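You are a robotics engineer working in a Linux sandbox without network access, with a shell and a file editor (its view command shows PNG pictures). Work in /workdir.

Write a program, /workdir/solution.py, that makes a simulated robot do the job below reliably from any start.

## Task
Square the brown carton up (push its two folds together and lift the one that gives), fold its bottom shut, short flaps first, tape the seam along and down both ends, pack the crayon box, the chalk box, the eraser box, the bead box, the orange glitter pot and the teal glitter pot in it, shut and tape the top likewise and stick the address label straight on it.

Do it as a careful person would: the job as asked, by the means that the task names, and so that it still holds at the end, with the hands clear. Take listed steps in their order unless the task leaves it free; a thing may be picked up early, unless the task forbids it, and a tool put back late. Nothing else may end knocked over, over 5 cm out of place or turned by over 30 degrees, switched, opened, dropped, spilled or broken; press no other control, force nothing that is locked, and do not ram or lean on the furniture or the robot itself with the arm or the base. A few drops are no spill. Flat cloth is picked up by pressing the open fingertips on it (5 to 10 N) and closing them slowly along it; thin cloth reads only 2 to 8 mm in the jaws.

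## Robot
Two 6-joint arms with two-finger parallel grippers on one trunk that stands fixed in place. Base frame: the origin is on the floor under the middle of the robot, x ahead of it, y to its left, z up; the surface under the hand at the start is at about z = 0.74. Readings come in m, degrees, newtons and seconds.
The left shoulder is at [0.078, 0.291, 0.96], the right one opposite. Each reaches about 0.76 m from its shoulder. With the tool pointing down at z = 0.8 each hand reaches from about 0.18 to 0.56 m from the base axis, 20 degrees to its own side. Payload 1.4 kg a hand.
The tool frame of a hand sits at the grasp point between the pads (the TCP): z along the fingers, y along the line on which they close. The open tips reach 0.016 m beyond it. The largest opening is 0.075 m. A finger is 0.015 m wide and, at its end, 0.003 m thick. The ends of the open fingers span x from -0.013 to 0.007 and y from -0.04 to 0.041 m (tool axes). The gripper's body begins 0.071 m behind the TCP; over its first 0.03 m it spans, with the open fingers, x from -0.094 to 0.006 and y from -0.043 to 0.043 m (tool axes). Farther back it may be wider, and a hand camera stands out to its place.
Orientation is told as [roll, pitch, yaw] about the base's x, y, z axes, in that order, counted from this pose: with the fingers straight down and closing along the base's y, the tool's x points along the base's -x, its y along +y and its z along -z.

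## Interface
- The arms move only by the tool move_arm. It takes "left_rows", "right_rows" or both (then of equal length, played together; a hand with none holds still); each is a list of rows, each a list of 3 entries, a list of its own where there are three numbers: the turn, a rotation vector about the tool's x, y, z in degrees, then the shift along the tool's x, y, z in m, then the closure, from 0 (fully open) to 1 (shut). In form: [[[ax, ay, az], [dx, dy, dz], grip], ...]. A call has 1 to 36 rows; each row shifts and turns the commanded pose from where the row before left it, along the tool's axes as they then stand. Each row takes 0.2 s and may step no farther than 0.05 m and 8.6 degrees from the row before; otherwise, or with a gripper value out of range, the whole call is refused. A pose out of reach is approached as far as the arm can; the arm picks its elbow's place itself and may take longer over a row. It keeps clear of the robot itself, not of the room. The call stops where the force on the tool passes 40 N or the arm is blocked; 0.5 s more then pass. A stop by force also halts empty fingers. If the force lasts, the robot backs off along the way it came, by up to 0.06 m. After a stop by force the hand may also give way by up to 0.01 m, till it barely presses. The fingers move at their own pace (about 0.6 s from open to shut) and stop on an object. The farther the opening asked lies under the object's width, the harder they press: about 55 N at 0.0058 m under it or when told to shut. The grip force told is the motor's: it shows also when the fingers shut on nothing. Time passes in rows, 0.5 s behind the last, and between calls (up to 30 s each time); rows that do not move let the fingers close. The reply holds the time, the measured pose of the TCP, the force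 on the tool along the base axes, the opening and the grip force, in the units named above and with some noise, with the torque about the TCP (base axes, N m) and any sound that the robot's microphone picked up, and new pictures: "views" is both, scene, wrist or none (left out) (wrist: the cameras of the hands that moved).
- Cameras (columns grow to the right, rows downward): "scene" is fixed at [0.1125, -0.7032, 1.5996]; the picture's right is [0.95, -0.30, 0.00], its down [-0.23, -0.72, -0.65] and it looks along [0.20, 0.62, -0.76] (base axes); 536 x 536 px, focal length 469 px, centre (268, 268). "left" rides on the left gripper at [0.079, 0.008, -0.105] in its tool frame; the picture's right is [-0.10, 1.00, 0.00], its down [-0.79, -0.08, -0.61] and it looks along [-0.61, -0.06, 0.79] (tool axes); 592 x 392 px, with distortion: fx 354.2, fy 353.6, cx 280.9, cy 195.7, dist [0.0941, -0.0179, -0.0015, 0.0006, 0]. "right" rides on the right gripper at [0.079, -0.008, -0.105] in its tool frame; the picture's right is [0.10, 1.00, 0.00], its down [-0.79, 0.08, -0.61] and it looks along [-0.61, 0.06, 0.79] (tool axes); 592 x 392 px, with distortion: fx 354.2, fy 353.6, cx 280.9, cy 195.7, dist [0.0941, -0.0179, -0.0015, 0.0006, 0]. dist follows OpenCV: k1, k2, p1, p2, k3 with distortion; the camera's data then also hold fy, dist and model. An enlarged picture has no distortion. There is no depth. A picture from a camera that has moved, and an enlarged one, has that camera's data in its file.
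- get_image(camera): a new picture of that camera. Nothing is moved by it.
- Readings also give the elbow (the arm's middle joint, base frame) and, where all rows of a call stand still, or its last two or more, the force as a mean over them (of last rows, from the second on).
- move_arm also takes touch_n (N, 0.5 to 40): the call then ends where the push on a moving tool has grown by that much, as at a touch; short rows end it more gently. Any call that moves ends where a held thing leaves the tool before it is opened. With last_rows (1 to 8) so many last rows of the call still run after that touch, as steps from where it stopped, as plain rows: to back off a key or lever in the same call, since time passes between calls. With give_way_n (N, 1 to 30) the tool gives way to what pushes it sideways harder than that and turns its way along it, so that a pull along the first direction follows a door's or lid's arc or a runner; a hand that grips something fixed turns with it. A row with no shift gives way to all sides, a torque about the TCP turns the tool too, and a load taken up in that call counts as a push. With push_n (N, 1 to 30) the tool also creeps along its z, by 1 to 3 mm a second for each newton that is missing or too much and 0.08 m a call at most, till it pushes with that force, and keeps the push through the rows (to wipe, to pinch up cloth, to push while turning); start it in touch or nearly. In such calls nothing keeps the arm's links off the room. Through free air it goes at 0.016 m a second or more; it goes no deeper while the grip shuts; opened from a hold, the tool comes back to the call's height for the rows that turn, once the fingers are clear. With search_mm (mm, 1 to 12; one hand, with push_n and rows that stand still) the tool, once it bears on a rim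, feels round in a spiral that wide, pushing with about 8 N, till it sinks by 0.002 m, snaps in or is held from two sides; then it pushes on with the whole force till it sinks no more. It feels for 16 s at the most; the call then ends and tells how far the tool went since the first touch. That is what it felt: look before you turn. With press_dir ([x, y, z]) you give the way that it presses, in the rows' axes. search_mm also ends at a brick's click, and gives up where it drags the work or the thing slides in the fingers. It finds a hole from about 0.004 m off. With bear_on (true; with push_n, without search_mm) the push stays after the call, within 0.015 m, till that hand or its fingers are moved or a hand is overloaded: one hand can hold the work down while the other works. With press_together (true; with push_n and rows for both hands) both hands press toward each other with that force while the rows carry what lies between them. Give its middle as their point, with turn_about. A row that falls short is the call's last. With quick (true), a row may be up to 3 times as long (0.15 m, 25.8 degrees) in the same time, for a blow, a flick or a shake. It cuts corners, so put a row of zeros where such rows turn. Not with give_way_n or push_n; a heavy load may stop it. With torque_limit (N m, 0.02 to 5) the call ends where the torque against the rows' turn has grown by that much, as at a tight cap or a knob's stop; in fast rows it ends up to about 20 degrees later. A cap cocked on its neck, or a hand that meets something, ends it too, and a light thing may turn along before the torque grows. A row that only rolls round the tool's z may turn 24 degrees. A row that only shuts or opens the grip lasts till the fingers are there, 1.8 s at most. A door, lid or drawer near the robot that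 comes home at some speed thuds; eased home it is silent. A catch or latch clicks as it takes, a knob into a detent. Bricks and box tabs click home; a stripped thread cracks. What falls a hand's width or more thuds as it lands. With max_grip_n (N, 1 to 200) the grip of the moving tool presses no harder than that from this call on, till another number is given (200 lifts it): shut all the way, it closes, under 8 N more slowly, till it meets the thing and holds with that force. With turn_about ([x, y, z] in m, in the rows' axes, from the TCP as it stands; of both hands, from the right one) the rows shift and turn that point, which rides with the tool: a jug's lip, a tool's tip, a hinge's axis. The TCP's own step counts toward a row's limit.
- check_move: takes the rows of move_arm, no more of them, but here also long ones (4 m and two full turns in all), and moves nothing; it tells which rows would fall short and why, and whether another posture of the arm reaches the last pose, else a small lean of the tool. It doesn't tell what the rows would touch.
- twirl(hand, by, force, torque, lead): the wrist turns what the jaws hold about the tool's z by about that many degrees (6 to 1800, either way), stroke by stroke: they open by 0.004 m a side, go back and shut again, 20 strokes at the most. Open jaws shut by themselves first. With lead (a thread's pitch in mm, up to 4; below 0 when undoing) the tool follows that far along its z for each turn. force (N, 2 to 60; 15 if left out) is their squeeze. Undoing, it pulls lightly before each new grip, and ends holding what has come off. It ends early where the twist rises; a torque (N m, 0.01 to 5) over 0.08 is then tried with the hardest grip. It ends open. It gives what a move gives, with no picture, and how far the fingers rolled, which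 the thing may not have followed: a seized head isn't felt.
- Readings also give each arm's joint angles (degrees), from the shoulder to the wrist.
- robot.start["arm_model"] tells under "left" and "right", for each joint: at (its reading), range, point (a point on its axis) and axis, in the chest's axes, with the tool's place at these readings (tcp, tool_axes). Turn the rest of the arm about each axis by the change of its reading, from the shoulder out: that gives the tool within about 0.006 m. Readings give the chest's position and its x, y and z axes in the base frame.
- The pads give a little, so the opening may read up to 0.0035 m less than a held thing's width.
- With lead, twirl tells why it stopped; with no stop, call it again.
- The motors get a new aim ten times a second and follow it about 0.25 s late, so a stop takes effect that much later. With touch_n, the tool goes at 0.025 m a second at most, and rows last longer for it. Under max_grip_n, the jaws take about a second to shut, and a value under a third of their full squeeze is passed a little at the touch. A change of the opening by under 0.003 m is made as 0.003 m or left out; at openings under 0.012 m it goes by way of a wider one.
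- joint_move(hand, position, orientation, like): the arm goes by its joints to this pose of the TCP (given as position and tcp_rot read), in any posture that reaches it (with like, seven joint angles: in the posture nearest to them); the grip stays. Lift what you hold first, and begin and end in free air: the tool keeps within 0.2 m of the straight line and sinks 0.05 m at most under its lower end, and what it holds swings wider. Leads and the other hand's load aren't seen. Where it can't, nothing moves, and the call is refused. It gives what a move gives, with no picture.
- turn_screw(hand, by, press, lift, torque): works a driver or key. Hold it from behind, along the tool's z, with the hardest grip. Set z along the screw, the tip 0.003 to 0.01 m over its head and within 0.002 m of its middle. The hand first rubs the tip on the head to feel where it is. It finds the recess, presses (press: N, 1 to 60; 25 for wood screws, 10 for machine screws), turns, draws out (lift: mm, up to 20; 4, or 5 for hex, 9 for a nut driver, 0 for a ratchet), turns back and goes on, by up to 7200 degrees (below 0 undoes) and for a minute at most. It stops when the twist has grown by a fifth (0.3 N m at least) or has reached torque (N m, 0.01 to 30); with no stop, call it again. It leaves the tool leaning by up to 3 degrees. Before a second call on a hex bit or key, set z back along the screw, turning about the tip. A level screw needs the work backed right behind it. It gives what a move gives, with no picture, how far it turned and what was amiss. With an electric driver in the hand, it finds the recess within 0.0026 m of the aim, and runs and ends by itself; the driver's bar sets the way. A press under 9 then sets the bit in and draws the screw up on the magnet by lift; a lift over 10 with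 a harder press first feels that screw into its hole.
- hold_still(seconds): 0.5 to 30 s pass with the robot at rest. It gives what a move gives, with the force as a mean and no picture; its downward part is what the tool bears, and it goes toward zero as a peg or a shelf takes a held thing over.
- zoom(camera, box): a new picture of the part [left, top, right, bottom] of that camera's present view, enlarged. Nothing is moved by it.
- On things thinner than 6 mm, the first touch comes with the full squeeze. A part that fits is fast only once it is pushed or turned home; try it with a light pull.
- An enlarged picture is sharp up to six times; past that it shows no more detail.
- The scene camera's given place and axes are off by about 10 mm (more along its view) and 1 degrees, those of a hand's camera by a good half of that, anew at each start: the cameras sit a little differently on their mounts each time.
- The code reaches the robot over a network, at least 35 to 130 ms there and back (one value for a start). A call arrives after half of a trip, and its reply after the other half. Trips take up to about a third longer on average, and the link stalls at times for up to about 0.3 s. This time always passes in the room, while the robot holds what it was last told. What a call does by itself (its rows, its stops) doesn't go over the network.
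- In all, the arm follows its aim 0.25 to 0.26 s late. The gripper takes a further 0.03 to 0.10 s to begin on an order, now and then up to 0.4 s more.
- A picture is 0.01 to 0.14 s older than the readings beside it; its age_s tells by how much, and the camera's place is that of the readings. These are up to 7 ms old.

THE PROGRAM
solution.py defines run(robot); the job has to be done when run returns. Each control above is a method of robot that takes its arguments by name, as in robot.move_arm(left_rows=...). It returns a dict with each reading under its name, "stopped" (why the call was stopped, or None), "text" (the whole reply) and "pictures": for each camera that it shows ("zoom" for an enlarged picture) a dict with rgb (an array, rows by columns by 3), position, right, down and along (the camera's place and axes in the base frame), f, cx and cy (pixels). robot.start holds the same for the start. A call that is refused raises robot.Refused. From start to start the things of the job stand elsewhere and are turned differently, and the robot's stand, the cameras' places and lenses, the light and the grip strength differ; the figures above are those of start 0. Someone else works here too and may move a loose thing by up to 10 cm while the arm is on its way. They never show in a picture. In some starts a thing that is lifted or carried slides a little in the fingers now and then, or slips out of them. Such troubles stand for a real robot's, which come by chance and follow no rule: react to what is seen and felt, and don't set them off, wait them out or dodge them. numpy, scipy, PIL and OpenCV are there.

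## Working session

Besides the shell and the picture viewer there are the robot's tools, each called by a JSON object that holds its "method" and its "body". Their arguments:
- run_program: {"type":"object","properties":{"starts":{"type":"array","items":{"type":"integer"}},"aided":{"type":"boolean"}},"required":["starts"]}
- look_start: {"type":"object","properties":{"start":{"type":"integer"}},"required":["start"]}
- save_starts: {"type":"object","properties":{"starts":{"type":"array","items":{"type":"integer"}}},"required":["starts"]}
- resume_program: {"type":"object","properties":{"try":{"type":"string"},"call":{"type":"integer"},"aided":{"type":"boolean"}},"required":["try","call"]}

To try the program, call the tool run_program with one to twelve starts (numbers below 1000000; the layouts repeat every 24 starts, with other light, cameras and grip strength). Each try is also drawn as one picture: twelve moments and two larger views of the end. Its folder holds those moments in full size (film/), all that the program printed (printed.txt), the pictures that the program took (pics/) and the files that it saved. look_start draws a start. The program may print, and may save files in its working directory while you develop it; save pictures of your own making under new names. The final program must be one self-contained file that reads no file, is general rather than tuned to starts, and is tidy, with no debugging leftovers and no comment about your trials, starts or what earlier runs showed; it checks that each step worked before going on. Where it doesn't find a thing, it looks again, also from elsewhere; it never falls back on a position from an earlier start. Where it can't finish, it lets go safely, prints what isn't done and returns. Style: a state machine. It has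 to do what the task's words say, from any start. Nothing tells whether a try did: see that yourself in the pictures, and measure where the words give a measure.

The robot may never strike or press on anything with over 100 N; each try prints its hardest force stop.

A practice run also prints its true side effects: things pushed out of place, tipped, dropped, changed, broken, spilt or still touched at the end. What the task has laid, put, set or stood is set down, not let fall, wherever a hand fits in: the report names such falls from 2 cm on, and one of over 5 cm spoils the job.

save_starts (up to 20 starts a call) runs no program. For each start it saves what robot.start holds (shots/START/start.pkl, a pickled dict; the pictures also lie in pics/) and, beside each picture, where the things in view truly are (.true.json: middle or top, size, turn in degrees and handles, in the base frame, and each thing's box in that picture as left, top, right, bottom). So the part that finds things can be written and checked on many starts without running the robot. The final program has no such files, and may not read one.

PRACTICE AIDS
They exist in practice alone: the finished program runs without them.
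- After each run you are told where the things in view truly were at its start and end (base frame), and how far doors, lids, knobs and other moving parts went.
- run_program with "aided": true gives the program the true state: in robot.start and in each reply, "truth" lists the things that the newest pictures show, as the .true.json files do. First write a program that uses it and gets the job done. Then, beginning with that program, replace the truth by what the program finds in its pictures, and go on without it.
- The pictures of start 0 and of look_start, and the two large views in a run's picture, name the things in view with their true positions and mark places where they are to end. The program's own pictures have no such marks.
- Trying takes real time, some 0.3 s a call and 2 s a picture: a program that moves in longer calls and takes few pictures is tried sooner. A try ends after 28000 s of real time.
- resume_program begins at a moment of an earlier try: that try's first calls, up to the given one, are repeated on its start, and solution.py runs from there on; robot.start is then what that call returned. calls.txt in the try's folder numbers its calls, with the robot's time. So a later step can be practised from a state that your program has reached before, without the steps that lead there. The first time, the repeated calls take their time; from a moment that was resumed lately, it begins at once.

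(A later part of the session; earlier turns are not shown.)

```bash
cd /workdir && grep -n "def near" -A4 src/a_head.py && python3 - <<'E'
exec(open('dev/ed.py').read())
sub('h_job','''        if not self.eyes.confirm("gun", "right"):
            raise Trouble("the tape gun does not lie''','''        self.eyes.confirm("gun", "right")
        if not near(self.eyes.places["gun"], place, .025, 12):
            raise Trouble("the tape gun does not lie''')
sub('h_job','''        pose = slide(body, way, shape, couples(np.sign(turn)) if turning else CARTON_CLAMPS)''','''        pairs = couples(np.sign(turn)) if turning else CARTON_CLAMPS
        pose = slide(body, way, shape, [np.array(pair) + SAG * (carton.lower == SHUT) for pair in pairs])''')
sub('g1_square','''    touched = [[TABLE_TOP, moved(shape, frame)] for frame in way]''','''    table = TABLE_TOP if shape is FLAT else moved(TABLE_TOP, BASE.shifted(SAG))
    touched = [[table, moved(shape, frame)] for frame in way]''')
sub('g1_square','''CARTON_CLAMPS = [''','''SAG = .01 * Z
CARTON_CLAMPS = [''')
E
cat src/*.py > tmp/lib.py; cd dev; python3 t304.py | head -7; sed -n 1,25p ../src/g6_label.py; sed -n 44,176p ../src/g6_label.py
```

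```text
149:def near(frame, other, distance, turn):
150-    return norm((frame.p - other.p)[:2]) < distance and abs(wrap(frame.yaw - other.yaw)) < turn
151-
152-
153-def inside(corners, points):
  attitudes (19,19,19,19) (-13,-73,-67) (-13,-73,-67)
  attitudes (22,22,21,20) (48,82,-31) (48,82,-31)
  slide 4 of 4 (0,79,-5,0,-79,-5) (136,136,136,136)
left (13,71,54,49,42,96) (539,26,783) [(26, 25), (17, 25), (25, 34), (16, 34), (33, 38), (34, 38), (35, 38), (18, 41), (9, 41), (20, 42), (11, 42), (24, 42)]
   hull [(9, 18), (18, 20), (10, 27), (19, 31), (12, 35), (11, 36), (20, 40), (21, 43)]
right (2,46,141,-63,38,37) (413,-127,783) [(40, 23), (27, 35), (18, 36), (19, 39), (9, 39), (21, 40), (23, 42), (10, 46), (20, 46), (39, 51), (30, 52), (22, 52)]
   hull [(9, 18), (18, 19), (11, 29), (20, 31), (10, 33), (19, 34), (13, 40), (22, 43)]


# ---------------------------------------------------------------- the label
#
# The label's frame: x from the end that stands out of the feeder to the other, z up.

LABEL = vec(.114, .076)
LABEL_HEIGHT, FREE_LENGTH = TABLE + .075, .101
LAYING = (48, 38, 28, 18, 10)


def feeder_under(label):
    return block(label, (-.033, -.06, -.075), (.085, .06, -.001))


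def label_place(carton):
    return carton.pose @ level(0, -.028, HINGE_HEIGHT[LEFT] + SKIN, 0)


def labelling_spots(obstacles, on_table):
    """Places for the shut carton that give the right arm more room to lay the label level."""
    cartons = [standing(x, y, yaw, upper=SHUT, lower=SHUT) for x in (.42, .465, .51) for y in (-.04, .03, .1) for yaw in (-37, -18, 0, 18)]
    return [carton for carton in cartons if on_table(carton.pose.p) > .11 and gap(carton.hull, obstacles) > .03]



    def __init__(self, body, label, carton, elsewhere=()):
        self.body, self.label, self.taken = body, label, False
        self.others = [TABLE_TOP] + [thing for name, thing in body.things.items() if name not in ("carton", "feeder")]
        bends, picks = [(pitch, twist) for pitch in (0, 10, 20, 30, 40) for twist in (0, 10, 20, 30, 38)], {}
        for pinch in [(bearing, flip) for bearing in range(-100, 101, 10) for flip in (1, -1)]:
            rooms = body.easiest("right", [self.drawing(pinch, *bend) for bend in bends], self.others + [carton.hull],
                                 width=.02, touched=[feeder_under(label)])
            costs = crowding(rooms[:, None], 14) + [.01 * pitch ** 2 + .02 * twist ** 2 for pitch, twist in bends]
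            if rooms[costs.argmin()] > -3:
                picks[pinch] = costs.min(), bends[costs.argmin()]
        plans = [self.plan(picks, carton, 0)]
        if plans[0][0] > 70:
            plans += [self.plan(picks, other, 45 + .6 * abs(other.pose.yaw - carton.pose.yaw)) for other in elsewhere]
        cost, self.carton, pinch, lay = min(plans, key=lambda plan: plan[0])
        if pinch is None:
            raise Trouble("the label is out of reach")
        log("  label", ints([min(plans[0][0], 999), min(cost, 999), len(plans)]), ints(1000 * self.carton.pose.p[:2]), round(self.carton.pose.yaw), pinch, picks[pinch][1], lay)
        self.way = self.drawing(pinch, *picks[pinch][1])
        self.choose(pinch, *lay)

    def plan(self, picks, carton, extra):
        """The cost, the carton, the pinch and the bend of the best way to lay the label with the carton standing so."""
        body, self.carton = self.body, carton
        bends = [(turn, pitch, twist) for turn in (0, 180) for pitch in (10, 20, 30, 40) for twist in (0, 5, 10, 15, 22, 28)]
        steep, plans = ATTITUDES[ATTITUDES[:, 2, 2] < -.6][::2], [(np.inf, carton, None, None)]
        for pinch, (cost, _) in picks.items():
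            ways = [[self.choose(pinch, *bend).pose(LAYING[0], .012), self.pose(LAYING[-1]), self.off(.03)] for bend in bends]
            rooms = body.easiest("right", ways, self.others + [feeder_under(self.label)], width=.01, touched=[carton.hull])
            costs = crowding(rooms[:, None], 14) + [{10: 45, 30: 0}.get(pitch, 4) + .5 * twist ** 2 for _, pitch, twist in bends]
            if rooms[costs.argmin()] > -3:
                self.choose(pinch, *bends[costs.argmin()])
                pin = body.ease("left", tip_at(self.pin, steep), width=0, touched=[carton.hull],
                                partner=body.right.angles(self.pose(LAYING[-1]))).max()
                plans.append((extra + cost + costs.min() + crowding(vec(pin), 16), carton, pinch, bends[costs.argmin()]))
        return min(plans, key=lambda plan: plan[0])

    @staticmethod
    def holding(point, pinch, pitch, twist):
        """The hand in the label's axes, with the middle of the held end at a point."""
        bearing, flip = pinch
        R = rot(Y, pitch) @ rot(X, -np.sign(bearing) * twist) @ rot(Z, bearing) @ axes(X, y=flip * Z)
        return tip_at(point - .021 * np.clip(bearing / 40, -1, 1) * Y, R)

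    def drawing(self, pinch, pitch, twist):
        """The hand before the label, on it, and drawing it out and up."""
        on = self.holding(-.045 * X, pinch, pitch, twist)
        *way, up = [self.label @ on.shifted(by) for by in
                    (-.03 * unit(on.R[:, 2] * vec(1, 1, 0)), 0, vec(-.02, 0, .015), vec(-.005, 0, .11))]
        return way + [up.turned(rot(np.cross(up.p - self.body.right.foot, Z), 18), up @ TIP)]

    def choose(self, pinch, turn, pitch, twist):
        self.hold = pinch, pitch, twist
        self.place = self.aim = label_place(self.carton).turned(rot(Z, turn), label_place(self.carton).p)
        return self

    @property
    def pin(self):
        return self.place @ vec(.032, 0, .001) + .012 * self.carton.pose.R[:, 1]

    def pose(self, slope, above=0.0):
        """The hand while the label slopes down to its place on the lid."""
        pinch, pitch, twist = self.hold
        held = vec(LABEL[0] / 2 - FREE_LENGTH * cos(slope), 0, FREE_LENGTH * sin(slope) + above + .0003 * twist)
        return self.aim @ self.holding(held, pinch, pitch, twist)

    def off(self, distance):
        """The hand when it has slid so far off the laid label."""
        pose = self.pose(LAYING[-1])
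        return pose.shifted(distance * (unit(-pose.R[:, 2] * vec(1, 1, 0) - self.place.R[:, 0]) + .27 * Z))

    def take(self):
        """Jaws that shut hard by the feeder's edge may stop the arm, but hold the label all the same."""
        body = self.body
        before, on, *drawn = self.way
        body.approach("right", before, closure(.03), 0)
        body.move(right=on, speed=.05)
        body.settle("right")
        self.taken = True
        with suppress(Trouble):
            body.move(right=[closure(.022), closure(.014), 1, 1, 1])
        body.move(right=[1, *drawn], speed=.04)

    def bring(self):
        self.aim = self.place
        self.body.right.carry(self.holding(np.zeros(3), self.hold[0], 0, 0).inverse(), vec((.04, 0, -.02, .045), (.08, 0, -.045, .045)))
        self.body.travel("right", self.pose(LAYING[0], .05), pace=.7)
        self.body.right.carry()
        self.lower()

    def lower(self):
        """Until the far end just lies on the lid, where it does not stick yet."""
        self.body.move(right=self.pose(LAYING[0], .012), speed=.08)
        self.body.settle("right")
        self.body.move(right=[self.pose(slope) for slope in LAYING[:3]], speed=.04)
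        self.body.settle("right", tries=1)

    def correct(self, seen):
        """Lift it off again and lay it so that what is seen comes to its place; tell whether the arm can."""
        lifted, before = self.pose(LAYING[1], .012), self.aim
        self.aim = self.place @ seen.inverse() @ before
        if not near(self.aim, self.place, .04, 16) or self.body.right.room(self.pose(LAYING[0], .012), self.pose(LAYING[-1])) < 0:
            self.aim = before
            return False
        self.body.move(right=lifted, speed=.04)
        self.lower()
        return True

    def stick(self):
        body = self.body
        body.move(right=[self.pose(slope) for slope in LAYING[3:]], speed=.04)
        put_finger(body, "left", [self.pin], self.carton, 11, [body.right.q])
        self.taken = False
        body.move(right=[closure(.016)] * 3)
        body.move(right=self.off(.045), speed=.04)
        body.move(left=[FREE, body.left.aimed.shifted(.04 * Z)], speed=.08)
        body.park("left", "right")


def smooth(body, carton, label):
    """The left hand holds the carton while the right one strokes the label down, toward the robot."""
    label = label.turned(rot(Z, 180 * (label.R[:, 0] @ carton.pose.R[:, 0] < 0)), label.p)
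    strokes = [[label @ vec(x, y, .001) for x in (.048, -.08)] for y in (0, -.025, .025)]
    ends = [point for stroke in strokes for point in stroke]
    put_finger(body, "left", [carton.pose @ vec(0, .055, HINGE_HEIGHT[LEFT] + SKIN)], carton, 14,
               body.right.angles(stack([tip_at(point, pointing(60, 25)) for point in ends])))
    R = put_finger(body, "right", ends, carton, 5, [body.left.q])
    for k, (start, end) in enumerate(strokes):
        if k:
            body.move(right=[tip_at(start + .015 * Z, R), tip_at(start, R), -5 * Z], speed=.08)
        body.move(right=(tip_at(end, R), 2 * unit(end - start) - 5 * Z), speed=.06); log("   stroke", ints(1000 * label.local(body.right.tip)))
        body.move(right=(tip_at(end + .015 * Z, R), FREE), speed=.08)
    body.move(left=[FREE, body.left.aimed.shifted(.04 * Z)], speed=.08)
```

```bash
cd /workdir && python3 - <<'E'
exec(open('dev/ed.py').read())
sub('h_job','''        if not near(self.eyes.places["gun"], place, .025, 12):''','''        gun = self.eyes.places["gun"]
        if not (is_flat(gun) and near(gun, place, .025, 12)):''')
E
cat > dev/lint.py <<'E'
import ast,sys,builtins,re
from collections import Counter
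src=open(sys.argv[1]).read(); t=ast.parse(src)
loads=Counter(n.id for n in ast.walk(t) if isinstance(n,ast.Name) and isinstance(n.ctx,ast.Load))
attrs=Counter(n.attr for n in ast.walk(t) if isinstance(n,ast.Attribute) and isinstance(n.ctx,ast.Load))
strs={n.value for n in ast.walk(t) if isinstance(n,ast.Constant) and isinstance(n.value,str)}
top=set()
for s in t.body:
    names=[s.name] if isinstance(s,(ast.FunctionDef,ast.ClassDef)) else [(a.asname or a.name).split('.')[0] for a in s.names] if isinstance(s,(ast.Import,ast.ImportFrom)) else [n.id for n in ast.walk(s) if isinstance(n,ast.Name) and isinstance(n.ctx,ast.Store)]
    for n in names:
        if n in top and (n.isupper() or isinstance(s,(ast.FunctionDef,ast.ClassDef))): print('twice',n)
        top.add(n)
        if not loads[n] and n!='run': print('unused top',n)
for c in ast.walk(t):
    if isinstance(c,ast.ClassDef):
        for f in c.body:
            if isinstance(f,ast.FunctionDef) and not attrs[f.name] and f.name not in strs and not f.name.startswith('__'): print('unused method',c.name,f.name)
    if isinstance(c,ast.Attribute) and isinstance(c.ctx,ast.Store) and not attrs[c.attr] and c.attr not in strs: print('unused attr',c.attr,c.lineno)
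    if isinstance(c,ast.FunctionDef):
        L={n.id for n in ast.walk(c) if isinstance(n,ast.Name) and isinstance(n.ctx,ast.Load)}
        S={n.id for n in ast.walk(c) if isinstance(n,ast.Name) and isinstance(n.ctx,ast.Store)}|{a.arg for a in ast.walk(c) if isinstance(a,ast.arg)}
        for n in S-L-{'_','self'}: print('unused local',c.name,n)
allS={n.id for n in ast.walk(t) if isinstance(n,ast.Name) and isinstance(n.ctx,ast.Store)}|{a.arg for a in ast.walk(t) if isinstance(a,ast.arg)}|{f.name for f in ast.walk(t) if isinstance(f,(ast.FunctionDef,ast.ExceptHandler))}|top|set(dir(builtins))
print('undefined',set(loads)-allS)
E
python3 dev/strip.py tmp/clean.py; python3 dev/lint.py tmp/clean.py; sed -n 1,30p tmp/clean.py; grep -n "#" tmp/clean.py | grep -v -- "-----" | cut -c1-170
```

```text
LEFT 1464 the jaws (parts -1 to 0 of the way); only then do they shut."""
3351 lines; longest 149
unused top LABEL_HEIGHT
unused method Arm felt
unused local board_at_slit outer
unused local __init__ cost
unused local calibrate misfits
undefined set()
"""Erect, tape, pack, close and label a carton with two soft arms.

The job is a state machine (class Job). The arms first calibrate themselves on the flat carton.
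Lengths are in metres, angles in degrees, places in the robot's base frame.
"""
import re
from collections import Counter, namedtuple
from contextlib import suppress

import cv2
import numpy as np
from scipy import ndimage
from scipy.optimize import least_squares
from scipy.spatial.transform import Rotation, Slerp

X, Y, Z = np.eye(3)
HANDS = ("left", "right")
SIDE = {"left": 1.0, "right": -1.0}
TABLE = 0.74


class Trouble(Exception):
    """A step did not work and could not be put right."""


# ---------------------------------------------------------------- geometry

def vec(*numbers):
    return np.array(numbers, float)

172:# An arm's errors: joint zeros, shift and tilt of its foot, sag of four joints under their load,
173:# shift and tilt of its camera. The usual values, and how far they may lie from them.
178:# Balls that cover the hand, in the tool's axes: x, y, z, radius.
1042:# The flat carton's frame: x from the fold that stays to the fold that gives, y toward its top flaps.
1527:#
1528:# The empty carton is so light that a push from the side tips or drags it. So a flap is either pinched
1529:# and turned, or pressed from above with the slanted edge of the shut fingers (the claw).
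1784:#
1785:# The gun's frame: x toward its nose, z up from the plate that it lies on. To tape, the hand must hold the
1786:# handle with its camera toward the nose, which the wrist only manages once the gun has been laid askew.
2028:#
2029:# The hand with its camera is nearly as long as the carton. It lays the flat boxes in the far half, leaning
2030:# far over and wholly inside, and stands the pots at the near end with its camera outside the near flap.
2218:#
2219:# The label's frame: x from the end that stands out of the feeder to the other, z up.
2393:#
2394:# A thing is found by painting its outline over a picture and moving it until it covers its own colours.
2429:# A look has layers, each a tint and the convex parts that have it, the ways that the thing may be turned, and how it lies.
```

```bash
cd /workdir && grep -ah "^calibrated" runs/15[78]_start*/log.txt | python3 -c "
import sys,re,numpy as np
for l in sys.stdin:
    m=re.search(r'\[([^\]]*)\]',l); v=np.array(m[1].split(),float); print(l[11:36],np.median(v),v.max(),v[0],end=' | ')
"
```

```text
{'left': 11, 'right': 11} 0.5 1.3 0.4 | {'left': 11, 'right': 11} 0.4 1.0 0.1 | {'left': 10, 'right': 11} 0.5 2.0 0.3 | {'left': 11, 'right': 11} 0.5 1.9 0.1 | {'left': 11, 'right': 10} 0.7 1.6 0.2 | {'left': 11, 'right': 11} 0.5 1.2 0.1 | {'left': 11, 'right': 11} 0.4 2.0 0.1 | {'left': 11, 'right': 11} 0.5 5.7 0.1 | {'left': 11, 'right': 11} 0.4 1.5 0.2 | {'left': 11, 'right': 11} 0.4 1.1 0.1 | {'left': 10, 'right': 11} 0.45 1.3 0.5 | {'left': 11, 'right': 11} 0.4 1.6 0.1 | {'left': 11, 'right': 11} 0.4 1.0 0.1 | {'left': 11, 'right': 11} 0.5 1.6 0.1 | {'left': 8, 'right': 11}  0.5 1.2 0.1 | {'left': 11, 'right': 11} 0.4 1.5 0.2 | {'left': 11, 'right': 11} 0.4 1.5 0.1 | {'left': 11, 'right': 11} 0.3 1.1 0.2 | {'left':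 10, 'right': 11} 0.4 2.0 0.1 | {'left': 11, 'right': 11} 0.5 2.1 0.1 | {'left': 11, 'right': 11} 0.4 2.1 0.1 | {'left': 10, 'right': 11} 0.4 1.6 0.2 | {'left': 11, 'right': 11} 0.4 0.9 0.2 | 
```

```bash
cd /workdir && python3 - <<'E'
exec(open('dev/ed.py').read())
sub('b_arm','''    @property
    def felt(self):
        """The force with which the hand presses."""
        return self.force_for(self.strain - self.bias_for(self.q, np.zeros(3)))

''','')
s=open('dev/devlib.py').read()
if 'Arm.felt' not in s: open('dev/devlib.py','w').write(s.replace("TROUBLES = []\n","TROUBLES = []\nArm.felt = property(lambda a: a.force_for(a.strain - a.bias_for(a.q, np.zeros(3))))\n",1))
sub('g6_label','LABEL_HEIGHT, FREE_LENGTH = TABLE + .075, .101','ON_FEEDER, FREE_LENGTH = .075 * Z, .101')
sub('h_job','''        body.travel("right", body.lookout("right", eyes.places["feeder"].shifted(.075 * Z).p, .25))''','''        body.travel("right", body.lookout("right", eyes.places["feeder"].p + ON_FEEDER, .25))''')
sub('h_job','''eyes.places["feeder"].shifted(.075 * Z), self.carton''','''eyes.places["feeder"].shifted(ON_FEEDER), self.carton''')
sub('g6_label','        cost, self.carton, pinch, lay = min','        _, self.carton, pinch, lay = min')
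sub('g6_label','min(cost, 999), len(plans)','len(plans)')
sub('e_flat','''    Returns the carton's frame and the usual misfit in pixels."""''','''    Returns the carton's frame."""''')
sub('e_flat','''    errors, body.scene_error, frame = unpack(x)
''','''    usual = [np.median(np.abs(m)) for m in misfits(x)]; log("calibrated", np.round(usual, 1))
    if max(usual[0], np.median(usual)) > 1.5:
        raise Trouble("the pictures do not agree")
    errors, body.scene_error, frame = unpack(x)
''')
sub('e_flat','''    return frame, [float(np.median(np.abs(m))) for m in misfits(x)]''','    return frame')
sub('h_job','''        self.flat, misfits = calibrate(body, self.flat, sightings, [Sighting(None, camera, edges)]); log("calibrated", {h: len(s) for h, s in sightings.items()}, np.round(misfits, 1), self.flat.p, self.flat.yaw)''','''        self.flat = calibrate(body, self.flat, sightings, [Sighting(None, camera, edges)])''')
E
python3 dev/strip.py; python3 dev/lint.py solution.py; cp -r src src_160
```

```text
LEFT 1462 the jaws (parts -1 to 0 of the way); only then do they shut."""
3349 lines; longest 149
unused local board_at_slit outer
undefined set()
```

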